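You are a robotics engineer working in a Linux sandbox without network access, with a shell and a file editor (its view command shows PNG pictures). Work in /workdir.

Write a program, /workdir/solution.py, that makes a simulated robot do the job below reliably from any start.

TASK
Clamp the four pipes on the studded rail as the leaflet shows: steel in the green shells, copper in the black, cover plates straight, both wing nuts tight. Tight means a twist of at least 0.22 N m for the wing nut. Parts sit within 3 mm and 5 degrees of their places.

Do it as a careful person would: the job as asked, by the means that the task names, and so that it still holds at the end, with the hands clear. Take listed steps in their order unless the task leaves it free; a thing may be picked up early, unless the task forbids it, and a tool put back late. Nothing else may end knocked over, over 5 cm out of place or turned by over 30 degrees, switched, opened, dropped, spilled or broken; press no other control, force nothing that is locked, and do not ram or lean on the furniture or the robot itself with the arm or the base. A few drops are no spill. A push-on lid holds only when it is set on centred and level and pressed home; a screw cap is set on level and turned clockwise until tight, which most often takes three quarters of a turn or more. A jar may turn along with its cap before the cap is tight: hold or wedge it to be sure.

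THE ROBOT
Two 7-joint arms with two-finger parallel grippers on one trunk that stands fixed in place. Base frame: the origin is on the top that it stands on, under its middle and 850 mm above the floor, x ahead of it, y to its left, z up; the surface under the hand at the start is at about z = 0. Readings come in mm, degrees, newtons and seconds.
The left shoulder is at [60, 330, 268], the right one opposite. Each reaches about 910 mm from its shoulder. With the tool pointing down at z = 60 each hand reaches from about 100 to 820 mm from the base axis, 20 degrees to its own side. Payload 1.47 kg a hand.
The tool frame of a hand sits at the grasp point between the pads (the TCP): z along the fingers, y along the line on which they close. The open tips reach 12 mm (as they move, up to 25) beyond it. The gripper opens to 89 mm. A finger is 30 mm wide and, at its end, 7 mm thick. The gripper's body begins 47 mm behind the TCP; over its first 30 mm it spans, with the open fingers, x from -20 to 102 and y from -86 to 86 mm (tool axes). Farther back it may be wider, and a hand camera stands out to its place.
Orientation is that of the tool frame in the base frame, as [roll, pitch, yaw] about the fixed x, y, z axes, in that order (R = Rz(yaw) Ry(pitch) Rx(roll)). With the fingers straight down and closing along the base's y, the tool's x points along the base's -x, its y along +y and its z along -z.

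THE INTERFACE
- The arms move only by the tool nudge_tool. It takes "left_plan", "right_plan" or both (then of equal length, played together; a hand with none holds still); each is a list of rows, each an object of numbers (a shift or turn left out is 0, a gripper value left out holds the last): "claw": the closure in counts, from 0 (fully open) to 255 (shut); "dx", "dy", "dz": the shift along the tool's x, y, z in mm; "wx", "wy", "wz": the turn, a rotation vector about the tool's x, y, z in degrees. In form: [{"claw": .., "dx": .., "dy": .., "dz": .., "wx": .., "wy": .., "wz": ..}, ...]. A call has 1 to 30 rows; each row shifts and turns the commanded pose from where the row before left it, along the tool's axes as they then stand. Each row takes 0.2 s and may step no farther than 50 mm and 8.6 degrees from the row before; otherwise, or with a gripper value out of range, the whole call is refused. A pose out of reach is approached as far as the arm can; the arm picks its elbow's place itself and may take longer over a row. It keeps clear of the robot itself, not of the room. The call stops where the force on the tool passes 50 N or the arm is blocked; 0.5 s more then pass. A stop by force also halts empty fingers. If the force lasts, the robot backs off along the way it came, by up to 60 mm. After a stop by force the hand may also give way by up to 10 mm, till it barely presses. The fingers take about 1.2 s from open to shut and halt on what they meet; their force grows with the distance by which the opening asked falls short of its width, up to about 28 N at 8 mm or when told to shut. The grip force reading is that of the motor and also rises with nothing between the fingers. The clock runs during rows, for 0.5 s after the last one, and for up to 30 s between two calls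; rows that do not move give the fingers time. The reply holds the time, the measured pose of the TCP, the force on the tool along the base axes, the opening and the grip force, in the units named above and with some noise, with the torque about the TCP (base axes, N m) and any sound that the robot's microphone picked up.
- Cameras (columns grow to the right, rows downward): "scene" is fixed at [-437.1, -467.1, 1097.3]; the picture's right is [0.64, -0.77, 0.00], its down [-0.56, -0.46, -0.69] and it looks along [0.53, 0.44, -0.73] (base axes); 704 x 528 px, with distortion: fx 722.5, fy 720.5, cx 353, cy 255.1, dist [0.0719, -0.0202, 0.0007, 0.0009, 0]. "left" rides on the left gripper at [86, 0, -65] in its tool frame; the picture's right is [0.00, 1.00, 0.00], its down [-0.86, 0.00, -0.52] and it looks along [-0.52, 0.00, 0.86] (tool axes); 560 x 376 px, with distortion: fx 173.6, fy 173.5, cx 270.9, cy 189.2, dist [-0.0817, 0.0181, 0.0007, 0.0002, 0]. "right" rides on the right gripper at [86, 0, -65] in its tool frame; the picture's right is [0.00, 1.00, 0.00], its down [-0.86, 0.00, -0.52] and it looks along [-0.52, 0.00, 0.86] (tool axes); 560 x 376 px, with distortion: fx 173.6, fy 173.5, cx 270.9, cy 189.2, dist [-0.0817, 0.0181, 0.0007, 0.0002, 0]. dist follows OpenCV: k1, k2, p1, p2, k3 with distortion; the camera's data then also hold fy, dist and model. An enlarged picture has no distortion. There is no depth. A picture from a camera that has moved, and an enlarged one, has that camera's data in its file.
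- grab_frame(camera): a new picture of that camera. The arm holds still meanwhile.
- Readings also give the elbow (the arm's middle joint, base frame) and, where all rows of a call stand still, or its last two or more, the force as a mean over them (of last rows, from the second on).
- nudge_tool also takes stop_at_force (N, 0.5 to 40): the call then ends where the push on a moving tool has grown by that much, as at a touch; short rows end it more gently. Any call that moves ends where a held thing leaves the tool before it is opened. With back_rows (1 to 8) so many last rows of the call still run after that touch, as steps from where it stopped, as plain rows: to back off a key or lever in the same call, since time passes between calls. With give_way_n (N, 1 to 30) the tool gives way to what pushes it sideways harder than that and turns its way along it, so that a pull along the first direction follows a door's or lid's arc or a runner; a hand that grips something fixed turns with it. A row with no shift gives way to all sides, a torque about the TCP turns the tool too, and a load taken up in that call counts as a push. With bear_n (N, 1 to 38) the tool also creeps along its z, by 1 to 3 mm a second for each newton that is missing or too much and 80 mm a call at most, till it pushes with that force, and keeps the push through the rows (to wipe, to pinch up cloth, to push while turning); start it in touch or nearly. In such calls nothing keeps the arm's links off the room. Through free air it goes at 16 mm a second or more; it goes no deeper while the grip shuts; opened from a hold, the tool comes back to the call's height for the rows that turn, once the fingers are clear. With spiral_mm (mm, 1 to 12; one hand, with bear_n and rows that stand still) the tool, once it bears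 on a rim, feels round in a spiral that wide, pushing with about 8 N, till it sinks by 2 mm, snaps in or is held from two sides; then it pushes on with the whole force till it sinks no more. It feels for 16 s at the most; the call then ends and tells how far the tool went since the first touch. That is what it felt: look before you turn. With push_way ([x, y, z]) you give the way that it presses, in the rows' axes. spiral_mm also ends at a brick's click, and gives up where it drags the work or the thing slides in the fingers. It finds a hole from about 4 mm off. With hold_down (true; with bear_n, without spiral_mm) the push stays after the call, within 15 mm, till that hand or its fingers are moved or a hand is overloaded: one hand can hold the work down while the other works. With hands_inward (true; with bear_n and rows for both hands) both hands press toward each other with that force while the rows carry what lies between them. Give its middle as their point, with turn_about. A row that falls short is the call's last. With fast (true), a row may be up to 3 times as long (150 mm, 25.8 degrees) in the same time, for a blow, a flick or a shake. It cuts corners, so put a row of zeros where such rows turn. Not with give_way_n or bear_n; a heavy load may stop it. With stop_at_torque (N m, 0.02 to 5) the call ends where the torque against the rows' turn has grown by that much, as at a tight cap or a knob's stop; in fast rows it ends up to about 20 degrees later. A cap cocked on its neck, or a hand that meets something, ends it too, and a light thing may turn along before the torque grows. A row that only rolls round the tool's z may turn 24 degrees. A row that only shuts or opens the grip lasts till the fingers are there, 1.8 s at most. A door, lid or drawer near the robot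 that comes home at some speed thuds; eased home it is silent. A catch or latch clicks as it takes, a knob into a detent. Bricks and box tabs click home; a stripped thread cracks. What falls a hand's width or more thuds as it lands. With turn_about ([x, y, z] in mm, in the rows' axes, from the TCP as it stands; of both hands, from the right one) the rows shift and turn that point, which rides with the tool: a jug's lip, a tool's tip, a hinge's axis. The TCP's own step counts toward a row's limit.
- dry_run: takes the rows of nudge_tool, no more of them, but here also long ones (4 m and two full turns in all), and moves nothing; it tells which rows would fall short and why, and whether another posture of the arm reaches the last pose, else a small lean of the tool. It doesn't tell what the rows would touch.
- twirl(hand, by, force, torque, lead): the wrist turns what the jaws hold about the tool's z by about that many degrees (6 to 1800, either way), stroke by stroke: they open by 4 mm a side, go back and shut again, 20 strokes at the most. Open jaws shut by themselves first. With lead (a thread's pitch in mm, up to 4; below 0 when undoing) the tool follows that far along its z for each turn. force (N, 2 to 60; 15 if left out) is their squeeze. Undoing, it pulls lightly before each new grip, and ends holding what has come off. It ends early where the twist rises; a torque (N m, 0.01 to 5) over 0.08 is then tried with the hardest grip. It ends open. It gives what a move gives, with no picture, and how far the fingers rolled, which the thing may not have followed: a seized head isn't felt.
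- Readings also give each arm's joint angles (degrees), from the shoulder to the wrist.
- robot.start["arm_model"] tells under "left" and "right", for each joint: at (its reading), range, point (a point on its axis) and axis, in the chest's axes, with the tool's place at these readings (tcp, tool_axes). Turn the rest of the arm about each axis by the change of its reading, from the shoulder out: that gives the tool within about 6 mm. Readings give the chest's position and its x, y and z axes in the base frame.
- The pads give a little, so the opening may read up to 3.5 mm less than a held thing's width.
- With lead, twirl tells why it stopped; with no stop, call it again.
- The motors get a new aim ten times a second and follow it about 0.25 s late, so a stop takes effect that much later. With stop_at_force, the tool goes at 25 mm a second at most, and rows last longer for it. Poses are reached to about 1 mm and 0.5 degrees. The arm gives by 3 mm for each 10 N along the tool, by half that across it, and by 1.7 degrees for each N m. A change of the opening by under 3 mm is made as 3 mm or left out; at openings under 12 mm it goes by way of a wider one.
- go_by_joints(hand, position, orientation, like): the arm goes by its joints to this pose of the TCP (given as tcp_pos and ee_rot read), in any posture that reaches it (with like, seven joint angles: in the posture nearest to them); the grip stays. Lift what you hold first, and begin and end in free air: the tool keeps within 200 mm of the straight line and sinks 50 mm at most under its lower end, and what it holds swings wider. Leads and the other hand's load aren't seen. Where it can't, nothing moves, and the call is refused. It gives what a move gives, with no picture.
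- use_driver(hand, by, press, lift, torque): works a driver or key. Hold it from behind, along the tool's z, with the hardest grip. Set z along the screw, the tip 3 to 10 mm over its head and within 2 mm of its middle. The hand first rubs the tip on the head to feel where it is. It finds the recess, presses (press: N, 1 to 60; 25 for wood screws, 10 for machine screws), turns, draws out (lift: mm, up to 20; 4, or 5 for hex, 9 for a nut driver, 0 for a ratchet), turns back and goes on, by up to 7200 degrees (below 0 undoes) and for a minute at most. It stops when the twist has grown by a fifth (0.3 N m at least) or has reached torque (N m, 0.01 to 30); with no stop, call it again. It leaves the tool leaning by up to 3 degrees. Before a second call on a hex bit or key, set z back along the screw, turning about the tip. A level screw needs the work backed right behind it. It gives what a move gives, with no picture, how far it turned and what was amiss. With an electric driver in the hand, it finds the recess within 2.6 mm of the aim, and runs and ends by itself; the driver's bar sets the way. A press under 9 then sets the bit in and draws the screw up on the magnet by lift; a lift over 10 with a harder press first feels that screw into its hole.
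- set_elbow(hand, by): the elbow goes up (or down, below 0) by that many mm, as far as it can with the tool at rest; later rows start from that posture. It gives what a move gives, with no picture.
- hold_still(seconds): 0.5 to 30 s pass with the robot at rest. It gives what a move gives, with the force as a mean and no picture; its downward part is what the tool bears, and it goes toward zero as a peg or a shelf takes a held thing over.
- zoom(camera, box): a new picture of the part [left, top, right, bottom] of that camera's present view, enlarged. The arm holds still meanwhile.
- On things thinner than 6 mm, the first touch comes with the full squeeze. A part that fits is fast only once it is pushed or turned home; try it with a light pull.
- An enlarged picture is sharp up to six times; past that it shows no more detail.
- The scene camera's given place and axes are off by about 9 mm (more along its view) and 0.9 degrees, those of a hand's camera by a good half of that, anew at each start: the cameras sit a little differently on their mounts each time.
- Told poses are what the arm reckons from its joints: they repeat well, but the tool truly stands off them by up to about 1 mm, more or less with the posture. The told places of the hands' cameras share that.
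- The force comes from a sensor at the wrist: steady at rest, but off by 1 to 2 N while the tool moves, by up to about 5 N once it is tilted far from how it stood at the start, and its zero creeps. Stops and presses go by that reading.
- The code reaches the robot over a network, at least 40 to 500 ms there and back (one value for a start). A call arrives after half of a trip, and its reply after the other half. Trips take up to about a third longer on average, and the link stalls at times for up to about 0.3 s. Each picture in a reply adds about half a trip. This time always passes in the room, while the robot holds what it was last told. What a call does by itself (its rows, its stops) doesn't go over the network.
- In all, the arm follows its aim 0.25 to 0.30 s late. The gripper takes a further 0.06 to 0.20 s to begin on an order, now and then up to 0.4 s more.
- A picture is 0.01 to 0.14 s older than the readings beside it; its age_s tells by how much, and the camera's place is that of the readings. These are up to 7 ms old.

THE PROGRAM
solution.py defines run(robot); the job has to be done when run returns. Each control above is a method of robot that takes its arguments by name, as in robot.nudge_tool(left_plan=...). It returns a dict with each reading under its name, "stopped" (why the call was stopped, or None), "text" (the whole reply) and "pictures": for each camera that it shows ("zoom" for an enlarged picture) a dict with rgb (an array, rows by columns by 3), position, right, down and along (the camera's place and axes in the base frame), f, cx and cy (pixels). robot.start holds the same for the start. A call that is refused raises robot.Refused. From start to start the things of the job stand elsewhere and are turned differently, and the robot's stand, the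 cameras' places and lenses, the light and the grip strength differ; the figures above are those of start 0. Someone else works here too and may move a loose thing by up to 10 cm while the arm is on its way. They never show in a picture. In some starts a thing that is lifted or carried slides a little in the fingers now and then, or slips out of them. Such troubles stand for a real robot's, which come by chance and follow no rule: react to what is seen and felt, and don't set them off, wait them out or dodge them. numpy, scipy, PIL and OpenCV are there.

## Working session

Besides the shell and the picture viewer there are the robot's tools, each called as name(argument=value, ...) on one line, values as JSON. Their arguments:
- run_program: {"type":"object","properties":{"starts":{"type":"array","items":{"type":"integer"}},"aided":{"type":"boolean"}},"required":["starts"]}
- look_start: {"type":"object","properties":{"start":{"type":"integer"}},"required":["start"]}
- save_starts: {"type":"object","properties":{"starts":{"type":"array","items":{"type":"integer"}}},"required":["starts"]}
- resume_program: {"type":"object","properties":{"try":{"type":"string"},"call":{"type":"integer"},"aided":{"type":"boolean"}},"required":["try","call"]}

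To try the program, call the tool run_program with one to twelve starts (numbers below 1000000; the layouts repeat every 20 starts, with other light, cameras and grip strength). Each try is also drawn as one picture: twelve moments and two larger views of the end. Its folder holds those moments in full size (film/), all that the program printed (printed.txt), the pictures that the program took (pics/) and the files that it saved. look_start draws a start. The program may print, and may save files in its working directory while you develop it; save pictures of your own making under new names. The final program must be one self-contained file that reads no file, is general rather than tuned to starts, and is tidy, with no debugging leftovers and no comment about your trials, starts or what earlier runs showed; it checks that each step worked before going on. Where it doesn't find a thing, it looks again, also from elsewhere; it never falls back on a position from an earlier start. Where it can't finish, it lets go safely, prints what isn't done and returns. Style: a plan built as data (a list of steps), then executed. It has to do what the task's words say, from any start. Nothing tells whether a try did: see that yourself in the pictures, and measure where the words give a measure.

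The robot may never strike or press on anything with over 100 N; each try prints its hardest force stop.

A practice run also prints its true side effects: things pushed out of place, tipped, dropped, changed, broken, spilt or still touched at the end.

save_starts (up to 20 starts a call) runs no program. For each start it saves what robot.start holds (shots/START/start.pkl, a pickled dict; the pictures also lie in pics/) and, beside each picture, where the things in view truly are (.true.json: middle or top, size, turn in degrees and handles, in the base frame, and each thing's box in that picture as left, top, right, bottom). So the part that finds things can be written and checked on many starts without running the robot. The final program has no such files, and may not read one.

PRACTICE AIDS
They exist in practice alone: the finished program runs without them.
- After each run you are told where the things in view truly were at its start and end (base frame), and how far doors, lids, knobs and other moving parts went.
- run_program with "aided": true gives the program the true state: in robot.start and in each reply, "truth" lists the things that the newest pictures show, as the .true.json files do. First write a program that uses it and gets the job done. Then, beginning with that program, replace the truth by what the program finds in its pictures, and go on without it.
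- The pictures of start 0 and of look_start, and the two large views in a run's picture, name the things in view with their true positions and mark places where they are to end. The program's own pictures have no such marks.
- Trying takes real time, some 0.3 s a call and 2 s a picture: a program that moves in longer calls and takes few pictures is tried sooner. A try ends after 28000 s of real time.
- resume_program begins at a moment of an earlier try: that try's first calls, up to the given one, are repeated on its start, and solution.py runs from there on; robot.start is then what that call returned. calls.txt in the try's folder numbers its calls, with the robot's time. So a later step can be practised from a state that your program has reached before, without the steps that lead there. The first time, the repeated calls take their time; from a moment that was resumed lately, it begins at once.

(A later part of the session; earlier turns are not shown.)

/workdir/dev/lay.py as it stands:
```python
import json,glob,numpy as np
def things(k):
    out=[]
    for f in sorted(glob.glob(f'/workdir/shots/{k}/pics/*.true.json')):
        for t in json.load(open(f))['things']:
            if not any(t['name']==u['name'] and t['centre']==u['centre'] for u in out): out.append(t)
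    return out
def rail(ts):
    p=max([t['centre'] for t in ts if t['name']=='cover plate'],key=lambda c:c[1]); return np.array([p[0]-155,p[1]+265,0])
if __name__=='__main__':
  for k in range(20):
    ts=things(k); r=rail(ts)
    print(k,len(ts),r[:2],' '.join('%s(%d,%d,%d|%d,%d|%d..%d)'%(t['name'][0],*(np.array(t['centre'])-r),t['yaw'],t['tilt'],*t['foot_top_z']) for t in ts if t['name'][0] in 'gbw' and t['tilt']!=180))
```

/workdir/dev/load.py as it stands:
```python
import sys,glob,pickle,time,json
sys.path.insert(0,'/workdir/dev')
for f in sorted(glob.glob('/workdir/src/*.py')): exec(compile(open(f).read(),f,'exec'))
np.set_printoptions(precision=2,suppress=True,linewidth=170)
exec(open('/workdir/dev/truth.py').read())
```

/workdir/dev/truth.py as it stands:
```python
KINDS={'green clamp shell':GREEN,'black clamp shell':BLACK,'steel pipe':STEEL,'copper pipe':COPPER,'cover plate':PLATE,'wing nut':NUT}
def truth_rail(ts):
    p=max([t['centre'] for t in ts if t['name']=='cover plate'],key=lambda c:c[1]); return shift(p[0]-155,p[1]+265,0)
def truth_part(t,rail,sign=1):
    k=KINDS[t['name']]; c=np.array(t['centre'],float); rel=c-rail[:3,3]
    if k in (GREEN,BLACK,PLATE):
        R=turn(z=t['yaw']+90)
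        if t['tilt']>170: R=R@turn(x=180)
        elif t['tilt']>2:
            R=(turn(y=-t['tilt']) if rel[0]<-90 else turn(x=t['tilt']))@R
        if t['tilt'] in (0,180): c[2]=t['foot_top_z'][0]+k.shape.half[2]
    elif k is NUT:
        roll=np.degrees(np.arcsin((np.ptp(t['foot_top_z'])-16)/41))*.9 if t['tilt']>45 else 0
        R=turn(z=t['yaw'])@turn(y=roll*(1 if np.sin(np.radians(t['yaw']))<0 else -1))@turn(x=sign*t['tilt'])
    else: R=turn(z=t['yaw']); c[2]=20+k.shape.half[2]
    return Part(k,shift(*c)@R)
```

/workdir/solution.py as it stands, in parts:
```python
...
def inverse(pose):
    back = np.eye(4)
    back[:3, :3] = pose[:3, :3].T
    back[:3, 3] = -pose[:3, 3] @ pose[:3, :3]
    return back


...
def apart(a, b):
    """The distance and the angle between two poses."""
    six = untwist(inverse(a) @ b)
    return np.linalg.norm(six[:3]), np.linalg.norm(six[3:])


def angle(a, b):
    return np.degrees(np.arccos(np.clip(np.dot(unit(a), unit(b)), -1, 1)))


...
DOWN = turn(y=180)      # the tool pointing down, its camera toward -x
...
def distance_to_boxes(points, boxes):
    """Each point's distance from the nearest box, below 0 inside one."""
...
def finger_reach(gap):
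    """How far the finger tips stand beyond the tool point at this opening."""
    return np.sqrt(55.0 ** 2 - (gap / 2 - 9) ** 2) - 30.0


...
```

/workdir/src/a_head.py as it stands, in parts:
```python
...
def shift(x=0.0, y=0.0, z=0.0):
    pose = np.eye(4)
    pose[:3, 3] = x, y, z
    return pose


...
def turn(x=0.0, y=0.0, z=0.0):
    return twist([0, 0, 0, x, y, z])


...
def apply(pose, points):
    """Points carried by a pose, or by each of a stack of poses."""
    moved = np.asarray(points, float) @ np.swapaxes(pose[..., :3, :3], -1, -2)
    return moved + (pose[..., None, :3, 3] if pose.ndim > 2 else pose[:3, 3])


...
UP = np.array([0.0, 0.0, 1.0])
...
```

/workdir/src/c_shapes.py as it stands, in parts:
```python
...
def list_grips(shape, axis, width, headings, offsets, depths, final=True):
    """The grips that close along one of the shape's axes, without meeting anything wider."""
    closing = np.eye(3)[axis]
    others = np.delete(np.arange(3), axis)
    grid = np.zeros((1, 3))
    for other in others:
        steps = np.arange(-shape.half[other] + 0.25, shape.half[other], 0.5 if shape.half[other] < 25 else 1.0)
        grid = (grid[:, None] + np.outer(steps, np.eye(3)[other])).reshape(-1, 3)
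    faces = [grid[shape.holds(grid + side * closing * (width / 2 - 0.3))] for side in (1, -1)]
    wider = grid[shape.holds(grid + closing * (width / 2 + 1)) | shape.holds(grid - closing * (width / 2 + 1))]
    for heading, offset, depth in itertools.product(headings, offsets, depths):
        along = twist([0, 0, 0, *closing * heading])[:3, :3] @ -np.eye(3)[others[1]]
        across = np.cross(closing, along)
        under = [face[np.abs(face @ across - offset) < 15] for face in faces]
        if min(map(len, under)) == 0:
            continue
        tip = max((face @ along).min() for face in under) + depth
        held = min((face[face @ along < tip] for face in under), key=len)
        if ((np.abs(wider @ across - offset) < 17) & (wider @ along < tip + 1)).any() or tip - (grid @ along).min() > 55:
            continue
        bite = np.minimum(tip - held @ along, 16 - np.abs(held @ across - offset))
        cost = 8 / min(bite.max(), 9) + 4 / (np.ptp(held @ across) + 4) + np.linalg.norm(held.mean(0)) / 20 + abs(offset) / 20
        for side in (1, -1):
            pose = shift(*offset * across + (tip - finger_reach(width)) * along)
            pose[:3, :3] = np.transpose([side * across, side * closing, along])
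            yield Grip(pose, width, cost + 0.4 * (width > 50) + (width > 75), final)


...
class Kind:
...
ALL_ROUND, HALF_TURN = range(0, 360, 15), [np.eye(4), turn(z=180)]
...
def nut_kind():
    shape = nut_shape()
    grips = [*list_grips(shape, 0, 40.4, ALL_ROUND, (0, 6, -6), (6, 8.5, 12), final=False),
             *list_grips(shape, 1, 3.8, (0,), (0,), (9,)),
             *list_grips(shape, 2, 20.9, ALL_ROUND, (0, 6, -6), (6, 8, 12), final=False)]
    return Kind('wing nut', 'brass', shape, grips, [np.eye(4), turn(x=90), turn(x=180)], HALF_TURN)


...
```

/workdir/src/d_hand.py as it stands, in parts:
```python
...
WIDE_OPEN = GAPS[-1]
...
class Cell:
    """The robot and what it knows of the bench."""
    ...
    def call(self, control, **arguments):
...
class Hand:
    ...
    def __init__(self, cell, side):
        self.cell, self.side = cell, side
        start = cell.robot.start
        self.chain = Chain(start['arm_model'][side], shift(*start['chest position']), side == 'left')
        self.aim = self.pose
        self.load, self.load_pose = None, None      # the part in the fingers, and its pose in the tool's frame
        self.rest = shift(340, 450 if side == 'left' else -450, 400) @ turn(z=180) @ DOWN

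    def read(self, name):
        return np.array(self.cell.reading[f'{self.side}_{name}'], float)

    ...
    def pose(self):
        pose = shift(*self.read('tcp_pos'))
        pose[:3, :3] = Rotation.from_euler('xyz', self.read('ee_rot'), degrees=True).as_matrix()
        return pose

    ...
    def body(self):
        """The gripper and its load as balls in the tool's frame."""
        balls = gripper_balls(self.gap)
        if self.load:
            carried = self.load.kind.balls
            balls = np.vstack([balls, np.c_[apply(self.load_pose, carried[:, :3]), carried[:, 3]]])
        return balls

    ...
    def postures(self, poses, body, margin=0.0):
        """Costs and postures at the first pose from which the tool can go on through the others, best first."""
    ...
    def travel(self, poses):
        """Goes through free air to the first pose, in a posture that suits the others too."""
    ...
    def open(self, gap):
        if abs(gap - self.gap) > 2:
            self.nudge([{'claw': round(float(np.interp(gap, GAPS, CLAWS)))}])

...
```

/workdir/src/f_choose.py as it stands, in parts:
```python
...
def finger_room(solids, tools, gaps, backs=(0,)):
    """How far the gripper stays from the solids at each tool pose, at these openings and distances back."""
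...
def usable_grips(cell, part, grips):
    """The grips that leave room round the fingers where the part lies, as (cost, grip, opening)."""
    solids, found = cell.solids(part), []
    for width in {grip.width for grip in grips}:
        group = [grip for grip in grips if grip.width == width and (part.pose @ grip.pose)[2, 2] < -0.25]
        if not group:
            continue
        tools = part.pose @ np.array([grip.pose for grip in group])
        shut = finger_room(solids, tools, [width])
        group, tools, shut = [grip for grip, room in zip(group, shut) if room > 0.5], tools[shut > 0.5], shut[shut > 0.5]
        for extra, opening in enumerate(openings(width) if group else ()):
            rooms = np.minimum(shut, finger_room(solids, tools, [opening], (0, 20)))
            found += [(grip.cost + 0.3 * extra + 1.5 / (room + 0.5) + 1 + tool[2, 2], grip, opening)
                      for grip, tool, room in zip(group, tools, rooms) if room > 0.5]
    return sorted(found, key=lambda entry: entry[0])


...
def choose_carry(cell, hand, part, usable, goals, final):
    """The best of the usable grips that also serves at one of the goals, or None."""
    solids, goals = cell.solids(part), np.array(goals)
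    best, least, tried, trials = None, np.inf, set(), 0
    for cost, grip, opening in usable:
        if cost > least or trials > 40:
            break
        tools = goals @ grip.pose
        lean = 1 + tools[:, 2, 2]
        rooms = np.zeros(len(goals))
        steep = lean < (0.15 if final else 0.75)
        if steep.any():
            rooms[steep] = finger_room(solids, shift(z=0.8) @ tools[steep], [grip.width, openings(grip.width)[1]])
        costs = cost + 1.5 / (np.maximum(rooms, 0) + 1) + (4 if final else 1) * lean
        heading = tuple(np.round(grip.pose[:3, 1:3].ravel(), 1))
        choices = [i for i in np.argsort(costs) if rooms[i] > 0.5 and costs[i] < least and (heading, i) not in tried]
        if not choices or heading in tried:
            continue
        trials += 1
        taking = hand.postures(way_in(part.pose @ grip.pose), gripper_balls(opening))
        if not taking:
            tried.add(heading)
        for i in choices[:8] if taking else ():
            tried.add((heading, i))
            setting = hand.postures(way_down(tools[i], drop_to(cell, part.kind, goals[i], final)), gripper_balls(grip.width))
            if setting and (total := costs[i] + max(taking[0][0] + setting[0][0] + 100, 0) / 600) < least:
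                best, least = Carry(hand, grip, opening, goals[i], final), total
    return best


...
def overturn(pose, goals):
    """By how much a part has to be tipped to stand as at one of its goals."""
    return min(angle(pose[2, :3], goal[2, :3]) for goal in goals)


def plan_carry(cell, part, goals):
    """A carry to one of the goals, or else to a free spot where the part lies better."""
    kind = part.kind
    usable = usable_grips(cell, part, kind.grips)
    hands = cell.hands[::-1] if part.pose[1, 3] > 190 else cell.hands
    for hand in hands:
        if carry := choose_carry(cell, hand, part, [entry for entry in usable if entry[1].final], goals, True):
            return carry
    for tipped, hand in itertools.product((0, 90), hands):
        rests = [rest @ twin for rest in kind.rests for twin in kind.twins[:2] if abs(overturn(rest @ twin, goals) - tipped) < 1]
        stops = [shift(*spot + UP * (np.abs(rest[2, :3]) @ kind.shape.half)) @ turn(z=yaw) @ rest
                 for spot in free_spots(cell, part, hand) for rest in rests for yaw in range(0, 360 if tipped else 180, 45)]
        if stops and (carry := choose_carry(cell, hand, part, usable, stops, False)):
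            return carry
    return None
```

```bash
cd /workdir; cat > /tmp/edit.py <<'E'
s=open('/workdir/src/c_shapes.py').read()
s=s.replace("cost = 8 / min(bite.max(), 9)","cost = 8 / min(bite.max(), 7.5)")
old=s[s.index("    grips = [*list_grips(shape, 0, 40.4"):s.index("    return Kind('wing nut'")]
new='''    by_tips = list(list_grips(shape, 0, 40.4, ALL_ROUND, (0, 7, -7, 10, -10), (6, 7.5, 8.7), final=False))
    grips = [*by_tips, *list_grips(shape, 1, 3.8, (0,), (0,), (9,)),
             *list_grips(shape, 2, 20.9, ALL_ROUND, (0, 6, -6), (6, 8, 12), final=False)]
'''
s=s.replace(old,new)
open('/workdir/src/c_shapes.py','w').write(s)
s=open('/workdir/src/f_choose.py').read()
s=s.replace("[2, 2] < -0.25]","[2, 2] < -0.45]").replace("(4 if final else 1) * lean","(15 if final else 1) * lean").replace("else 0.75)","else 0.72)")
old=s[s.index("    for tipped, hand in itertools.product((0, 90)"):]
new='''    upright, on_side = ([rest @ twin for rest in kind.rests for twin in kind.twins[:2]
                         if abs(overturn(rest @ twin, goals) - tipped) < 1] for tipped in (0, 90))
    nearly_upright = [turn(x=tilt) @ upright[0] for tilt in (17, -17)]
    for rests, hand in itertools.product((upright[:1], nearly_upright, on_side), hands):
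        stops = [shift(*spot - UP * apply(rest, kind.shape.corners)[:, 2].min()) @ turn(z=yaw) @ rest
                 for spot in free_spots(cell, part, hand) for rest in rests for yaw in range(0, 360, 45)]
        if stops and (carry := choose_carry(cell, hand, part, usable, stops, False)):
            return carry
    return None
'''
s=s.replace(old,new)
open('/workdir/src/f_choose.py','w').write(s)
E
python3 /tmp/edit.py; python3 dev/plan1.py 0 1 2 3 4 5 6 7 8 9 10 11 12 13 14 15 16 17 18 19 | grep -v "w6[68] o8. tip[^l]*lean 0" | cut -c1-170
```

```text
== layout 0
  green shell [  22. -168.   21.] right FINAL w30 o46 tip[0.  0.  2.1] lean 0 camz 0.00 -> lean 0 cam [-1.  0.  0.] goal [235. 312. 124.] tip 0 0.2s
  green shell [-129. -205.    9.] right FINAL w30 o46 tip[22.   0.   3.5] lean 0 camz 0.00 -> lean 0 cam [-1.  0.  0.] goal [235. 188. 124.] tip 0 0.4s
  steel pipe [ 55. 245.  33.] left FINAL w25 o41 tip[ 0.   0.  -5.8] lean 0 camz 0.00 -> lean 0 cam [-0. -1.  0.] goal [259. 250. 134.] tip 0 0.2s
  steel pipe [ 55. 301.  33.] left FINAL w25 o41 tip[ 0.   0.  -5.8] lean 0 camz 0.00 -> lean 0 cam [-0. -1.  0.] goal [211. 250. 134.] tip 0 0.2s
  green shell [ -45. -320.   21.] right FINAL w30 o46 tip[-0.   0.   0.2] lean 0 camz 0.00 -> lean 0 cam [-1.  0.  0.] goal [235. 312. 143.] tip 180 0.4s
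  green shell [ -45. -390.   21.] right FINAL w30 o46 tip[-0.   0.   0.2] lean 0 camz 0.00 -> lean 0 cam [-1.  0.  0.] goal [235. 188. 143.] tip 180 0.3s
  black shell [  56. -250.   19.] right FINAL w30 o46 tip[ 0.  0. -2.] lean 0 camz 0.00 -> lean 0 cam [-1.  0.  0.] goal [235. 312. 159.] tip 0 0.3s
  black shell [-117.  -75.   16.] right FINAL w30 o46 tip[ 0.  0. -2.] lean 15 camz -0.26 -> lean 0 cam [-1.  0.  0.] goal [235. 188. 159.] tip 0 0.2s
  copper pipe [ 55. 354.  29.] left FINAL w18 o34 tip[ 0.   0.  -5.8] lean 0 camz 0.00 -> lean 0 cam [-0. -1.  0.] goal [255. 250. 167.] tip 0 0.2s
  copper pipe [ 55. 404.  29.] left FINAL w18 o34 tip[ 0.   0.  -5.8] lean 0 camz 0.00 -> lean 0 cam [-0. -1.  0.] goal [215. 250. 167.] tip 0 0.2s
  cover plate [ 155. -330.   24.] right FINAL w30 o46 tip[ 0.   0.  -2.4] lean 0 camz 0.00 -> lean 0 cam [-1.  0.  0.] goal [235. 188. 184.] tip 0 0.4s
  wing nut [ 192. -435.   10.] NONE 0.0s
  wing nut [ 268. -322.   20.] right stage w21 o37 tip[ 6.  -4.2  0. ] lean 0 camz 0.00 -> lean 0 cam [-1.  0.  0.] goal [ 265. -135.   20.] tip 90 1.2s
  wing nut [  30. -385.   20.] right stage w40 o56 tip[ 0.  -4.2  7. ] lean 0 camz 0.00 -> lean 73 cam [-0.3  0.   1. ] goal [ 190. -135.   24.] tip 17 0.6s
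  wing nut [ -45. -385.   24.] right FINAL w4 o20 tip[0.  0.  0.8] lean 17 camz 0.00 -> lean 0 cam [-1.  0.  0.] goal [235. 188. 205.] tip 0 0.1s
== layout 1
  green shell [-118.   20.   18.] right FINAL w30 o46 tip[0.  0.  2.1] lean 14 camz -0.16 -> lean 0 cam [-1.  0.  0.] goal [235.  88. 124.] tip 0 0.5s
  green shell [ -45. -390.   21.] right FINAL w30 o46 tip[ 1.   0.  -3.8] lean 15 camz 0.26 -> lean 15 cam [-1.   0.   0.3] goal [235.  88. 143.] tip 180 0.6s
  wing nut [ 133. -436.    9.] NONE 0.0s
  wing nut [ 250. -286.   20.] right stage w21 o37 tip[ 6.  -4.2  0. ] lean 0 camz 0.00 -> lean 0 cam [-1.  0.  0.] goal [ 265. -175.   20.] tip 90 1.1s
  wing nut [  30. -325.   20.] right stage w40 o56 tip[ 0.  -4.2  7. ] lean 0 camz 0.00 -> lean 73 cam [-0.2  0.2  1. ] goal [ 220. -115.   24.] tip 17 1.0s
  wing nut [ -15. -265.   24.] right FINAL w4 o20 tip[0.  0.  0.8] lean 17 camz 0.00 -> lean 0 cam [-1.  0.  0.] goal [235.  88. 205.] tip 0 0.2s
== layout 2
  green shell [   9. -160.   21.] right FINAL w30 o46 tip[-0.6  0.   2.2] lean 15 camz -0.26 -> lean 15 cam [-1.   0.  -0.3] goal [235. 312. 124.] tip 0 0.3s
  green shell [-126.  -28.   17.] left FINAL w82 o89 tip[ 0.  -3.   5.2] lean 32 camz -0.49 -> lean 30 cam [ 0.  -0.9 -0.5] goal [235. 188. 124.] tip 0 1.0s
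  wing nut [ 230. -435.   10.] NONE 0.0s
  wing nut [ 253. -301.   20.] right stage w21 o37 tip[ 5.8 -1.4  0. ] lean 0 camz -0.01 -> lean 15 cam [-1.   0.   0.3] goal [265. -60.  20.] tip 90 0.5s
  wing nut [  30. -310.   20.] right stage w40 o56 tip[ 0.  -4.2  7. ] lean 0 camz 0.00 -> lean 73 cam [-0.3  0.   1. ] goal [ 190. -135.   24.] tip 17 0.7s
  wing nut [ -45. -385.   24.] right FINAL w4 o20 tip[0.  0.  0.8] lean 17 camz 0.00 -> lean 0 cam [-1.  0.  0.] goal [235. 188. 205.] tip 0 0.2s
== layout 3
  green shell [-114.   26.   19.] right FINAL w30 o46 tip[0.  0.  2.1] lean 14 camz -0.21 -> lean 0 cam [-1.  0.  0.] goal [235. 212. 124.] tip 0 0.5s
  green shell [-114. -253.   19.] right FINAL w30 o46 tip[0.  0.  2.1] lean 14 camz 0.23 -> lean 0 cam [-1.  0.  0.] goal [235.  88. 124.] tip 0 0.6s
  green shell [ -45. -390.   21.] right FINAL w30 o46 tip[ 1.   0.  -3.8] lean 15 camz 0.26 -> lean 15 cam [-1.   0.   0.3] goal [235.  88. 143.] tip 180 0.6s
  black shell [ 251. -268.   19.] right FINAL w30 o38 tip[-23.6   0.    2.9] lean 15 camz 0.26 -> lean 15 cam [-1.   0.   0.3] goal [235.  88. 159.] tip 0 0.4s
  wing nut [ 169. -438.    9.] NONE 0.0s
  wing nut [ 261. -415.   20.] right stage w40 o56 tip[ 0.  -5.8 -7. ] lean 0 camz -0.00 -> lean 0 cam [-0.7  0.7 -0. ] goal [ 265. -175.   20.] tip 90 0.7s
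  wing nut [  30. -325.   20.] right stage w40 o56 tip[ 0.   6.4 -2.8] lean 60 camz 0.87 -> lean 30 cam [ 0.   0.9 -0.5] goal [ 220. -235.   22.] tip 0 0.5s
== layout 4
  green shell [-129. -143.    9.] right FINAL w82 o89 tip[ 0.  -1.5  5.5] lean 15 camz -0.26 -> lean 15 cam [ 0.   1.  -0.3] goal [235. 212. 124.] tip 0 0.1s
  green shell [ -45. -320.   21.] right FINAL w30 o46 tip[ 1.   0.  -3.8] lean 15 camz -0.26 -> lean 15 cam [ 1.  -0.  -0.3] goal [235. 212. 143.] tip 180 0.9s
  black shell [  57. -158.   19.] NONE 0.1s
  wing nut [ 259. -421.   20.] right stage w21 o37 tip[ 6.  -4.2  0. ] lean 0 camz 0.00 -> lean 0 cam [-0.7 -0.7  0. ] goal [ 265. -175.   20.] tip 90 1.1s
  wing nut [  30. -325.   20.] right stage w40 o56 tip[ 0.   6.4 -2.8] lean 60 camz 0.87 -> lean 30 cam [ 0.   0.9 -0.5] goal [ 220. -235.   22.] tip 0 0.5s
  wing nut [ 153. -380.   20.] right stage w40 o56 tip[ 0.  -5.8  7. ] lean 0 camz 0.00 -> lean 73 cam [-0.2  0.2  1. ] goal [ 265. -175.   24.] tip 17 0.9s
  wing nut [  30. -325.   24.] right FINAL w4 o20 tip[0.  0.  0.8] lean 17 camz 0.00 -> lean 0 cam [ 1. -0.  0.] goal [235.  88. 205.] tip 0 0.2s
== layout 5
  green shell [-110.   71.   20.] right FINAL w30 o46 tip[0.  0.  2.1] lean 15 camz -0.24 -> lean 0 cam [-1.  0.  0.] goal [285.  38. 124.] tip 0 0.5s
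  wing nut [ 186. -389.   20.] right stage w40 o56 tip[ 0.  -5.8  7. ] lean 0 camz 0.00 -> lean 73 cam [-0.2  0.2  1. ] goal [ 315. -210.   24.] tip 17 0.9s
  wing nut [  30. -310.   24.] right FINAL w4 o20 tip[0.  0.  0.8] lean 17 camz 0.00 -> lean 0 cam [-1.  0.  0.] goal [285. 162. 205.] tip 0 0.2s
  wing nut [ 245. -239.   20.] right stage w40 o56 tip[ 0.   6.4 -2.8] lean 60 camz 0.87 -> lean 30 cam [ 0.   0.9 -0.5] goal [ 315. -210.   22.] tip 0 0.5s
== layout 6
  black shell [ 138. -433.   17.] right FINAL w30 o46 tip[ 0.  0. -2.] lean 19 camz 0.19 -> lean 0 cam [-1.  0.  0.] goal [285. 138. 159.] tip 0 0.2s
  wing nut [ 256. -416.   20.] right stage w40 o56 tip[ 0.  -4.4  5.5] lean 33 camz -0.48 -> lean 60 cam [-0.5  0.   0.9] goal [ 315. -185.   22.] tip 0 0.4s
  wing nut [ 267. -356.   20.] right stage w21 o37 tip[ 5.8 -1.4  0. ] lean 0 camz 0.01 -> lean 15 cam [ 0.   1.  -0.3] goal [ 240. -185.   20.] tip 90 1.2s
  wing nut [ -45. -385.   20.] right stage w40 o56 tip[ 0.   6.4 -2.8] lean 60 camz 0.87 -> lean 30 cam [ 0.6  0.6 -0.5] goal [ 315. -185.   22.] tip 0 0.5s
== layout 7
  green shell [-116. -154.   18.] right FINAL w30 o46 tip[0.  0.  2.1] lean 14 camz -0.18 -> lean 0 cam [ 1. -0.  0.] goal [285. -12. 124.] tip 0 0.5s
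  green shell [ -45. -320.   21.] right FINAL w30 o46 tip[ 1.   0.  -3.8] lean 15 camz 0.26 -> lean 15 cam [1.  0.  0.3] goal [285. 112. 143.] tip 180 0.7s
  black shell [-114.  -10.   17.] right FINAL w30 o46 tip[-10.    0.    1.8] lean 16 camz 0.27 -> lean 0 cam [1. 0. 0.] goal [285. -12. 159.] tip 0 0.3s
  wing nut [  33. -264.   20.] right stage w40 o56 tip[ 0.   6.4 -2.8] lean 60 camz 0.87 -> lean 30 cam [-0.  -0.9 -0.5] goal [ 300. -245.   22.] tip 0 0.4s
  wing nut [ 219. -226.   20.] NONE 0.0s
== layout 8
  wing nut [ 240. -396.   20.] left stage w40 o56 tip[ 0.   6.4 -2.8] lean 60 camz 0.87 -> lean 30 cam [-0.  -0.9 -0.5] goal [190.  30.  22.] tip 0 0.7s
  wing nut [  50. -256.   20.] right stage w40 o56 tip[ 0.   6.4 -2.8] lean 60 camz 0.87 -> lean 30 cam [ 0.   0.9 -0.5] goal [ 265. -135.   22.] tip 0 0.5s
== layout 9
  green shell [-118.  -98.   15.] right FINAL w82 o89 tip[  0.  -22.    2.1] lean 29 camz 0.48 -> lean 0 cam [ 0. -1.  0.] goal [285.  38. 124.] tip 0 0.3s
  black shell [ 237. -239.   19.] right FINAL w68 o76 tip[ 0.  10.7  1.3] lean 15 camz -0.26 -> lean 15 cam [-0.  -1.  -0.3] goal [285.  38. 159.] tip 0 0.2s
  wing nut [  33. -245.   20.] right stage w21 o37 tip[ 5.8 -1.4  0. ] lean 0 camz -0.01 -> lean 15 cam [-0.  -1.   0.3] goal [ 270. -150.   20.] tip 90 0.8s
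  wing nut [ -15. -250.   20.] right stage w40 o56 tip[ 0.  -5.8  7. ] lean 0 camz 0.00 -> lean 73 cam [-0.2  0.2  1. ] goal [ 315. -210.   24.] tip 17 0.8s
  wing nut [  30. -310.   24.] right FINAL w4 o20 tip[0.  0.  0.8] lean 17 camz 0.00 -> lean 0 cam [1. 0. 0.] goal [285. 162. 205.] tip 0 0.2s
  wing nut [ 280. -332.   20.] NONE 0.0s
== layout 10
  green shell [-102. -110.   21.] right FINAL w30 o38 tip[0.6 0.  2.3] lean 15 camz -0.26 -> lean 15 cam [-1.   0.  -0.3] goal [285.  88. 124.] tip 0 0.5s
  wing nut [ -23. -439.    8.] NONE 0.0s
  wing nut [ 260. -354.   20.] right stage w21 o37 tip[ 6.  -4.2  0. ] lean 0 camz 0.00 -> lean 0 cam [0. 1. 0.] goal [ 270. -235.   20.] tip 90 1.3s
  wing nut [ -15. -385.   20.] right stage w40 o56 tip[ 0.   6.4 -2.8] lean 60 camz 0.87 -> lean 30 cam [ 0.   0.9 -0.5] goal [ 270. -235.   22.] tip 0 0.5s
== layout 11
  green shell [-100.  -73.   21.] right FINAL w82 o89 tip[0.  1.5 5.5] lean 15 camz -0.26 -> lean 15 cam [-0.  -1.  -0.3] goal [235.  88. 124.] tip 0 0.2s
  green shell [ -45. -320.   21.] right FINAL w30 o46 tip[ 1.   0.  -3.8] lean 15 camz -0.26 -> lean 15 cam [ 1.  -0.  -0.3] goal [235. 212. 143.] tip 180 1.0s
  green shell [ -45. -390.   21.] right FINAL w82 o89 tip[ 0.   0.1 -0.3] lean 15 camz 0.26 -> lean 15 cam [ 0.  -1.   0.3] goal [235.  88. 143.] tip 180 1.3s
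  wing nut [ 245. -284.   20.] right stage w21 o37 tip[ 6.  -4.2  0. ] lean 0 camz 0.00 -> lean 0 cam [ 0.7 -0.7  0. ] goal [ 265. -175.   20.] tip 90 1.3s
  wing nut [  30. -325.   20.] right stage w40 o56 tip[ 0.  -5.8  7. ] lean 0 camz 0.00 -> lean 73 cam [-0.2  0.2  1. ] goal [ 265. -175.   24.] tip 17 0.9s
  wing nut [  30. -325.   24.] right FINAL w4 o20 tip[0.  0.  0.8] lean 17 camz 0.00 -> lean 0 cam [ 1. -0.  0.] goal [235. 212. 205.] tip 0 0.2s
  wing nut [-120. -301.    8.] NONE 0.0s
== layout 12
  green shell [ -45. -320.   21.] right FINAL w30 o46 tip[ 1.   0.  -3.8] lean 15 camz 0.26 -> lean 15 cam [1.  0.  0.3] goal [285. 112. 143.] tip 180 0.8s
  green shell [ -45. -390.   21.] right FINAL w30 o46 tip[ 1.   0.  -3.8] lean 15 camz 0.26 -> lean 15 cam [1.  0.  0.3] goal [285. -12. 143.] tip 180 0.6s
  black shell [ 220. -437.   16.] right FINAL w30 o46 tip[ 0.  0. -2.] lean 15 camz 0.26 -> lean 0 cam [ 1. -0.  0.] goal [285. -12. 159.] tip 0 0.1s
  wing nut [ 262. -286.   20.] right stage w40 o56 tip[ 0.  -5.8  7. ] lean 0 camz 0.00 -> lean 73 cam [-0.2  0.2  1. ] goal [ 300. -245.   24.] tip 17 0.5s
  wing nut [  15. -295.   24.] right FINAL w4 o20 tip[0.  0.  0.8] lean 17 camz 0.00 -> lean 0 cam [ 1. -0.  0.] goal [285. 112. 205.] tip 0 0.2s
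  wing nut [ 269. -368.   20.] right stage w40 o48 tip[ 0.  -5.8 -7. ] lean 0 camz -0.00 -> lean 0 cam [ 0.7 -0.7 -0. ] goal [ 300. -245.   20.] tip 90 0.8s
  wing nut [  15. -295.   20.] right stage w40 o56 tip[ 0.   6.4 -2.8] lean 60 camz 0.87 -> lean 30 cam [-0.6  0.6 -0.5] goal [ 255. -185.   22.] tip 0 0.5s
== layout 13
  green shell [  -7. -132.   21.] right FINAL w82 o89 tip[0.  1.5 5.5] lean 15 camz -0.26 -> lean 15 cam [ 0.   1.  -0.3] goal [285. 162. 124.] tip 0 0.2s
  black shell [ 265. -254.   19.] NONE 0.0s
  wing nut [ 256. -394.   20.] right stage w40 o56 tip[ 0.   6.4 -2.8] lean 60 camz 0.87 -> lean 30 cam [ 0.9 -0.  -0.5] goal [ 315. -210.   22.] tip 0 0.5s
  wing nut [ 186. -445.    7.] NONE 0.0s
== layout 14
  black shell [-113.  -31.   17.] left FINAL w30 o46 tip[0.1 0.  0.4] lean 30 camz -0.41 -> lean 15 cam [ 1.   0.  -0.3] goal [235. 188. 159.] tip 0 0.6s
  wing nut [ 247. -313.   20.] right stage w21 o37 tip[-5.8 -1.6  0. ] lean 0 camz 0.01 -> lean 15 cam [ 0.   1.  -0.3] goal [ 190. -135.   20.] tip 90 0.6s
  wing nut [ -45. -385.   20.] left stage w40 o56 tip[ 0.   6.4 -2.8] lean 60 camz 0.87 -> lean 30 cam [-0.6 -0.6 -0.5] goal [ 265. -120.   22.] tip 0 0.7s
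  wing nut [  48. -254.   20.] right stage w21 o37 tip[ 5.8 -1.4  0. ] lean 0 camz 0.01 -> lean 15 cam [ 0.   1.  -0.3] goal [265. -60.  20.] tip 90 1.2s
  wing nut [  30. -310.   20.] right stage w40 o56 tip[ 0.   6.4 -2.8] lean 60 camz 0.87 -> lean 30 cam [ 0.6  0.6 -0.5] goal [ 265. -135.   22.] tip 0 0.5s
== layout 15
  green shell [ -45. -390.   21.] right FINAL w30 o46 tip[ 1.   0.  -3.8] lean 15 camz 0.26 -> lean 15 cam [-1.   0.   0.3] goal [285.  38. 143.] tip 180 0.7s
  black shell [  21. -149.   19.] right FINAL w68 o76 tip[  0.  -21.6   4.4] lean 15 camz -0.26 -> lean 15 cam [ 0.   1.  -0.3] goal [285. 162. 159.] tip 0 0.2s
  black shell [-111.  -95.   18.] right FINAL w30 o46 tip[ 0.  0. -2.] lean 17 camz 0.27 -> lean 0 cam [-1.  0.  0.] goal [285.  38. 159.] tip 0 0.1s
  wing nut [ 198. -436.   10.] NONE 0.1s
  wing nut [ 241. -377.   20.] right stage w40 o48 tip[ 0.  -5.8  0. ] lean 0 camz -0.00 -> lean 0 cam [-1.  0. -0.] goal [ 315. -210.   20.] tip 90 1.1s
  wing nut [  30. -310.   20.] right stage w40 o56 tip[ 0.   6.4 -2.8] lean 60 camz 0.87 -> lean 30 cam [ 0.   0.9 -0.5] goal [ 315. -210.   22.] tip 0 0.5s
== layout 16
  black shell [ 80. -35.  19.] NONE 0.1s
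  wing nut [  63. -432.    9.] NONE 0.0s
  wing nut [ 282. -241.   20.] NONE 0.0s
== layout 17
  green shell [ -58. -143.   21.] right FINAL w30 o46 tip[10.9  0.   2. ] lean 15 camz -0.26 -> lean 15 cam [-1.   0.  -0.3] goal [285. 212. 124.] tip 0 0.4s
  green shell [-122.  -73.   18.] right FINAL w30 o46 tip[0.  0.  2.1] lean 12 camz -0.21 -> lean 0 cam [-1.  0.  0.] goal [285.  88. 124.] tip 0 0.3s
  wing nut [  89. -434.    9.] NONE 0.0s
  wing nut [  50. -155.   20.] right stage w21 o37 tip[-5.8 -1.6  0. ] lean 15 camz 0.26 -> lean 15 cam [-1.   0.   0.3] goal [ 315. -175.   20.] tip 90 0.5s
  wing nut [  30. -325.   20.] right stage w40 o56 tip[ 0.  -4.2  7. ] lean 0 camz 0.00 -> lean 73 cam [-0.2  0.2  1. ] goal [ 270. -115.   24.] tip 17 1.2s
  wing nut [ -15. -265.   24.] right FINAL w4 o20 tip[0.  0.  0.8] lean 17 camz 0.00 -> lean 0 cam [-1.  0.  0.] goal [285.  88. 205.] tip 0 0.2s
== layout 18
  green shell [  53. -160.   21.] right FINAL w30 o38 tip[8.7 0.  6.1] lean 15 camz 0.26 -> lean 15 cam [1.  0.  0.3] goal [285. 162. 124.] tip 0 0.3s
  black shell [ 240. -434.   17.] right FINAL w30 o38 tip[10.  0. -2.] lean 16 camz 0.27 -> lean 0 cam [ 1. -0.  0.] goal [285.  38. 159.] tip 0 0.2s
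  wing nut [ 248. -248.   20.] NONE 0.0s
  wing nut [ 125. -421.   20.] right stage w40 o56 tip[ 0.   6.4 -2.8] lean 60 camz 0.87 -> lean 30 cam [ 0.6 -0.6 -0.5] goal [ 315. -210.   22.] tip 0 0.5s
== layout 19
  green shell [ -45. -390.   21.] right FINAL w30 o46 tip[-8.3  0.  -5.6] lean 30 camz 0.50 -> lean 30 cam [-0.9  0.   0.5] goal [235.  88. 143.] tip 180 1.3s
  black shell [ 256. -236.   19.] NONE 0.0s
  wing nut [  38. -251.   20.] right stage w40 o56 tip[ 0.   6.4 -2.8] lean 60 camz 0.87 -> lean 30 cam [ 0.   0.9 -0.5] goal [ 220. -235.   22.] tip 0 0.5s
  wing nut [ 275. -307.   20.] right stage w40 o56 tip[ 0.  -5.8  0. ] lean 0 camz -0.00 -> lean 0 cam [-1.  0. -0.] goal [ 265. -175.   20.] tip 90 0.7s
  wing nut [  30. -325.   20.] right stage w40 o56 tip[ 0.   6.4 -2.8] lean 60 camz 0.87 -> lean 30 cam [ 0.   0.9 -0.5] goal [ 220. -235.   22.] tip 0 0.5s
```

```bash
cd /workdir; cat > src/e1_view.py <<'E'

# ---------------------------------------------------------------- pictures

CAMERA = shift(86, 0, -65) @ turn(y=-31.24) @ turn(z=90)      # the hand camera in the tool's frame, as built


class View:
    """An enlarged picture from a hand's camera."""

    def __init__(self, picture, hand):
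        self.hand, self.tool, self.gap = hand, hand.pose, hand.gap
        self.rgb, self.focal, self.centre = picture['rgb'], picture['f'], np.array([picture['cx'], picture['cy']])

    @property
    def camera(self):
        return self.tool @ self.hand.camera

    def pixels(self, points):
        """Where points of the camera's frame show."""
        return points[..., :2] / np.maximum(points[..., 2:], 1.0) * self.focal + self.centre


def snap(hand, points, margin):
    """A view that holds these points of the base frame, with a margin round them."""
    lens = hand.cell.robot.start['pictures'][hand.side]
    size = np.array(lens['rgb'].shape[1::-1], float)
    local = apply(inverse(hand.pose @ hand.camera), np.reshape(points, (-1, 3)))
    local = (local[:, None] + margin * np.array([(1, 0, 0), (-1, 0, 0), (0, 1, 0), (0, -1, 0)])).reshape(-1, 3)
    local[:, :2] = np.clip(local[:, :2] / np.maximum(local[:, 2:], 1), -1.7, 1.7)
    local[:, 2] = 1
    matrix = np.array([[lens['f'], 0, lens['cx']], [0, lens['fy'], lens['cy']], [0, 0, 1]])
    raw = cv2.projectPoints(local, np.zeros(3), np.zeros(3), matrix, np.array(lens['dist'], float))[0][:, 0]
    half = size / 2 * np.clip((np.ptp(raw, axis=0) / size).max(), 1 / 6, 0.9)
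    middle = np.clip((raw.min(0) + raw.max(0)) / 2, half, size - half)
    frame = np.round(np.r_[middle - half, middle + half]).astype(int).tolist()
    return View(hand.cell.call('zoom', camera=hand.side, box=frame)['pictures']['zoom'], hand)


def go_to_see(hand, point, distance, slants, unlike=None, without=None):
    """Takes the camera to the nearest free place with a clear sight of a point, from another side than `unlike`."""
    solids, options = hand.cell.solids(without), []
    for yaw, bearing, slant in itertools.product(range(0, 360, 30), (0, 45, -45, 90, -90), slants):
        way = apply(turn(z=yaw + bearing) @ turn(y=-slant), UP)
        tool = turn(z=yaw) @ DOWN
        tool[:3, 3] = point + distance * way - apply(tool, hand.camera[:3, 3])
        if unlike is None or angle(way, unlike - point) > 28:
            options.append((sum(apart(hand.pose, tool)) + 3 * (slant - slants[0]) ** 2 / 10 + abs(bearing) / 3, tool, way))
    tools = np.array([tool for _, tool, _ in options])
    reaches = np.arange(45, distance, 15.0)
    rays = point + reaches[:, None] * np.array([way for _, _, way in options])[:, None]
    hidden = np.maximum(25 * (1 - reaches / distance) - distance_to_boxes(rays, solids), 0).max(1)
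    costs = np.array([cost for cost, _, _ in options]) + 30 * hidden + 1e4 * (finger_room(solids, tools, [hand.gap]) < 25)
    for i in np.argsort(costs)[:25]:
        if costs[i] < 1e4 and hand.postures([tools[i]], hand.body(), margin=15):
            hand.travel([tools[i]])
            return True
    return False
E
python3 - <<'E'
s=open('/workdir/src/d_hand.py').read()
s=s.replace("        self.aim = self.pose\n        self.load,","        self.aim, self.camera = self.pose, CAMERA\n        self.load,")
open('/workdir/src/d_hand.py','w').write(s)
E
cat > dev/hook.py <<'E'

# ======== development hooks
import pickle, time
np.set_printoptions(precision=2,suppress=True,linewidth=170)
LOG={'n':0,'label':'','truth':None}
_view_init=View.__init__
def _saving_init(self,picture,hand):
    _view_init(self,picture,hand)
    LOG['n']+=1; self.name='v%03d_%s'%(LOG['n'],LOG['label'])
    pickle.dump(dict(png=cv2.imencode('.png',self.rgb)[1].tobytes(),f=self.focal,cx=self.centre[0],cy=self.centre[1],tool=self.tool,gap=self.gap,side=hand.side,camera=hand.camera,truth=LOG['truth'],extra=LOG.get('extra'),rail=hand.cell.rail,parts=[(p.kind.name,p.pose,p.placed) for p in hand.cell.parts],load=(hand.load.kind.name,hand.load_pose) if hand.load else None),open(self.name+'.pkl','wb'))
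View.__init__=_saving_init
_call=Cell.call
def _logging_call(self,control,**a):
    r=_call(self,control,**a)
    if r.get('truth') is not None: LOG['truth']=r['truth']
    LOG['calls']=LOG.get('calls',0)+1
    return r
Cell.call=_logging_call
E
cat > dev/r1.py <<'E'
def things_of(t): return t['things'] if isinstance(t,dict) else t
def run(robot):
    cell=Cell(robot); ts=things_of(robot.start['truth']); w=time.time()
    cell.rail=truth_rail(ts); cell.parts=[truth_part(t,cell.rail) for t in ts]
    R,L=cell.hands
    def lab(s): LOG['label']=s
    def fingers(h):
        lab('fing'+h.side[0]); snap(h,apply(h.pose,[(x,y*(h.gap/2+10),z) for x in(16,-16) for y in(1,-1) for z in(finger_reach(h.gap),-12)]),14)
    for h in (R,L):
        fingers(h); h.open(30); fingers(h); h.open(WIDE_OPEN)
    railpts=apply(cell.rail,[(x,y,112) for x in(-50,50) for y in(-100,100)]+[(0,62,195),(0,-62,195)])
    def attempt(f):
        try: f()
        except Trouble as e: print('TROUBLE',LOG['label'],e)
    def rail(h):
        for yaw,x in((0,-10),(180,30)):
            lab('rail'+h.side[0]); h.travel([cell.rail@shift(x,0,255)@turn(z=yaw)@DOWN]); snap(h,railpts,15)
    attempt(lambda:rail(L))
    def patch(h,c,name):
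        lab(name); p=apply(cell.rail,(*c,12))
        if go_to_see(h,p,330,(15,5,25)): snap(h,[p+(x,y,0) for x in(-125,125) for y in(-140,140)],0)
        else: print('cannot see',name)
    attempt(lambda:patch(L,(55,325),'pipes'))
    def hover(h,part,name):
        lab(name); c=part.pose[:3,3]; pts=apply(part.pose,part.kind.shape.corners[::7]); m=25 if part.kind.shape.half[0]<100 else 12
        if go_to_see(h,c,185,(28,18,38,8),without=part):
            v=snap(h,pts,m)
            if part.kind in (BLACK,NUT,GREEN) and abs(part.pose[2,2]+1)>.1 and go_to_see(h,c,185,(28,18,38,8),unlike=v.camera[:3,3],without=part): snap(h,pts,m)
        else: print('cannot see',name)
    for i,p in enumerate(cell.parts):
        if p.kind in(STEEL,COPPER) and abs(p.pose[1,3]-cell.rail[1,3]-327)<30: attempt(lambda:hover(L,p,p.kind.name[:5]))
    attempt(lambda:rail(R))
    for k,c in enumerate([(-110,-20),(-45,-290),(185,-330)]): attempt(lambda:patch(R,c,'patch%d'%k))
    seen=set()
    for p in sorted(cell.parts,key=lambda p:-p.pose[0,3]):
        if p.kind in(STEEL,COPPER): continue
        if p.kind is PLATE or p.pose[2,2]<-.9:
            if p.kind in seen: continue
            seen.add(p.kind)
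        attempt(lambda:hover(R,p,p.kind.name[:5].strip()))
    print('time',cell.reading['time_s'],'wall',time.time()-w,LOG['calls'],LOG['n'])
E
cat > dev/mk.sh <<'E'
#!/bin/bash
cd /workdir; cat src/*.py "$@" > solution.py
E
chmod +x dev/mk.sh; dev/mk.sh dev/hook.py dev/truth.py dev/r1.py; python3 -c "
exec(open('solution.py').read())
import sys; sys.path.insert(0,'dev'); import vis; print(CAMERA, vis.NOM)"
```

```text
[[  0.    -0.86  -0.52  86.  ]
 [  1.     0.     0.     0.  ]
 [  0.    -0.52   0.86 -65.  ]
 [  0.     0.     0.     1.  ]] [[  0.    -0.86  -0.52  86.  ]
 [  1.     0.     0.     0.  ]
 [  0.    -0.52   0.86 -65.  ]
 [  0.     0.     0.     1.  ]]
```

run_program(starts=[0,13,16], aided=true)

```text
start 0: the program ran to its end; ended at 71 s after 59 calls; force stops 0; side effects: none; picture: runs/007_start0/film.png
truly, at the start (base frame, mm): green clamp shell middle [257.0, 82.0, 21.0], turned 23.0 degrees; green clamp shell middle [106.0, 45.0, 9.0], turned -2.0 degrees; green clamp shell middle [190.0, -70.0, 21.0], turned -90.0 degrees; green clamp shell middle [190.0, -140.0, 21.0], turned -90.0 degrees; steel pipe middle [290.0, 495.0, 32.0], turned 0.0 degrees; steel pipe middle [290.0, 551.0, 32.0], turned 0.0 degrees; black clamp shell middle [118.0, 175.0, 16.0], turned -87.0 degrees; black clamp shell middle [291.0, 0.0, 19.0], turned -90.0 degrees; black clamp shell middle [291.0, -70.0, 19.0], turned -90.0 degrees; black clamp shell middle [291.0, -140.0, 19.0], turned -90.0 degrees; copper pipe middle [290.0, 604.0, 29.0], turned 0.0 degrees; copper pipe middle [290.0, 654.0, 29.0], turned 0.0 degrees; cover plate middle [390.0, -15.0, 24.0], turned -90.0 degrees; cover plate middle [390.0, -80.0, 24.0], turned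 -90.0 degrees; wing nut middle [503.0, -72.0, 20.0], turned 8.0 degrees; wing nut middle [427.0, -185.0, 10.0], turned 98.0 degrees
truly, at the end (base frame, mm): green clamp shell middle [257.0, 82.0, 21.0], turned 23.0 degrees; green clamp shell middle [106.0, 45.0, 9.0], turned -2.0 degrees; green clamp shell middle [190.0, -70.0, 21.0], turned -90.0 degrees; green clamp shell middle [190.0, -140.0, 21.0], turned -90.0 degrees; steel pipe middle [290.0, 495.0, 32.0], turned 0.0 degrees; steel pipe middle [290.0, 551.0, 32.0], turned 0.0 degrees; black clamp shell middle [118.0, 175.0, 16.0], turned -87.0 degrees; black clamp shell middle [291.0, 0.0, 19.0], turned -90.0 degrees; black clamp shell middle [291.0, -70.0, 19.0], turned -90.0 degrees; black clamp shell middle [291.0, -140.0, 19.0], turned -90.0 degrees; copper pipe middle [290.0, 604.0, 29.0], turned 0.0 degrees; copper pipe middle [290.0, 654.0, 29.0], turned 0.0 degrees; cover plate middle [390.0, -15.0, 24.0], turned -90.0 degrees; cover plate middle [390.0, -80.0, 24.0], turned -90.0 degrees; wing nut middle [503.0, -72.0, 20.0], turned 8.0 degrees; wing nut middle [427.0, -185.0, 10.0], turned 98.0 degrees
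TROUBLE railr the right arm finds no free way
TROUBLE black the right arm finds no free way
time 71.0 wall 115.49067974090576 59 26

start 13: the program ran to its end; ended at 80 s after 62 calls; force stops 0; side effects: none; picture: runs/007_start13/film.png
truly, at the start (base frame, mm): green clamp shell middle [278.0, -32.0, 21.0], turned 85.0 degrees; green clamp shell middle [240.0, -150.0, 21.0], turned -90.0 degrees; green clamp shell middle [240.0, -220.0, 21.0], turned -90.0 degrees; green clamp shell middle [240.0, -290.0, 21.0], turned -90.0 degrees; steel pipe middle [340.0, 345.0, 32.0], turned 0.0 degrees; steel pipe middle [340.0, 401.0, 32.0], turned 0.0 degrees; black clamp shell middle [341.0, -80.0, 19.0], turned -90.0 degrees; black clamp shell middle [550.0, -154.0, 19.0], turned 11.0 degrees; black clamp shell middle [341.0, -220.0, 19.0], turned -90.0 degrees; black clamp shell middle [341.0, -290.0, 19.0], turned -90.0 degrees; copper pipe middle [340.0, 454.0, 29.0], turned 0.0 degrees; copper pipe middle [340.0, 504.0, 29.0], turned 0.0 degrees; cover plate middle [440.0, -165.0, 24.0], turned -90.0 degrees; cover plate middle [440.0, -230.0, 24.0], turned -90.0 degrees; wing nut middle [541.0, -294.0, 20.0], turned -117.0 degrees; wing nut middle [471.0, -345.0, 7.0], turned 44.0 degrees
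truly, at the end (base frame, mm): green clamp shell middle [278.0, -32.0, 21.0], turned 85.0 degrees; green clamp shell middle [240.0, -150.0, 21.0], turned -90.0 degrees; green clamp shell middle [240.0, -220.0, 21.0], turned -90.0 degrees; green clamp shell middle [240.0, -290.0, 21.0], turned -90.0 degrees; steel pipe middle [340.0, 345.0, 32.0], turned 0.0 degrees; steel pipe middle [340.0, 401.0, 32.0], turned 0.0 degrees; black clamp shell middle [341.0, -80.0, 19.0], turned -90.0 degrees; black clamp shell middle [550.0, -154.0, 19.0], turned 11.0 degrees; black clamp shell middle [341.0, -220.0, 19.0], turned -90.0 degrees; black clamp shell middle [341.0, -290.0, 19.0], turned -90.0 degrees; copper pipe middle [340.0, 454.0, 29.0], turned 0.0 degrees; copper pipe middle [340.0, 504.0, 29.0], turned 0.0 degrees; cover plate middle [440.0, -165.0, 24.0], turned -90.0 degrees; cover plate middle [440.0, -230.0, 24.0], turned -90.0 degrees; wing nut middle [541.0, -294.0, 20.0], turned -117.0 degrees; wing nut middle [471.0, -345.0, 7.0], turned 44.0 degrees
time 79.7 wall 114.77242398262024 62 29

start 16: the program ran to its end; ended at 96 s after 56 calls; force stops 0; side effects: none; picture: runs/007_start16/film.png
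truly, at the start (base frame, mm): green clamp shell middle [270.0, -13.0, 21.0], turned -40.0 degrees; green clamp shell middle [190.0, -100.0, 21.0], turned -90.0 degrees; green clamp shell middle [190.0, -170.0, 21.0], turned -90.0 degrees; green clamp shell middle [190.0, -240.0, 21.0], turned -90.0 degrees; steel pipe middle [290.0, 395.0, 32.0], turned 0.0 degrees; steel pipe middle [290.0, 451.0, 32.0], turned 0.0 degrees; black clamp shell middle [315.0, 115.0, 19.0], turned -1.0 degrees; black clamp shell middle [477.0, -226.0, 19.0], turned -37.0 degrees; black clamp shell middle [291.0, -170.0, 19.0], turned -90.0 degrees; black clamp shell middle [291.0, -240.0, 19.0], turned -90.0 degrees; copper pipe middle [290.0, 504.0, 29.0], turned 0.0 degrees; copper pipe middle [290.0, 554.0, 29.0], turned 0.0 degrees; cover plate middle [390.0, -115.0, 24.0], turned -90.0 degrees; cover plate middle [390.0, -180.0, 24.0], turned -90.0 degrees; wing nut middle [298.0, -282.0, 9.0], turned -166.0 degrees; wing nut middle [517.0, -91.0, 20.0], turned -117.0 degrees
truly, at the end (base frame, mm): green clamp shell middle [270.0, -13.0, 21.0], turned -40.0 degrees; green clamp shell middle [190.0, -100.0, 21.0], turned -90.0 degrees; green clamp shell middle [190.0, -170.0, 21.0], turned -90.0 degrees; green clamp shell middle [190.0, -240.0, 21.0], turned -90.0 degrees; steel pipe middle [290.0, 395.0, 32.0], turned 0.0 degrees; steel pipe middle [290.0, 451.0, 32.0], turned 0.0 degrees; black clamp shell middle [315.0, 115.0, 19.0], turned -1.0 degrees; black clamp shell middle [477.0, -226.0, 19.0], turned -37.0 degrees; black clamp shell middle [291.0, -170.0, 19.0], turned -90.0 degrees; black clamp shell middle [291.0, -240.0, 19.0], turned -90.0 degrees; copper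 pipe middle [290.0, 504.0, 29.0], turned 0.0 degrees; copper pipe middle [290.0, 554.0, 29.0], turned 0.0 degrees; cover plate middle [390.0, -115.0, 24.0], turned -90.0 degrees; cover plate middle [390.0, -180.0, 24.0], turned -90.0 degrees; wing nut middle [298.0, -282.0, 9.0], turned -166.0 degrees; wing nut middle [517.0, -91.0, 20.0], turned -117.0 degrees
TROUBLE patch0 the right arm finds no free way
cannot see black
time 95.2 wall 131.24463891983032 56 26
```

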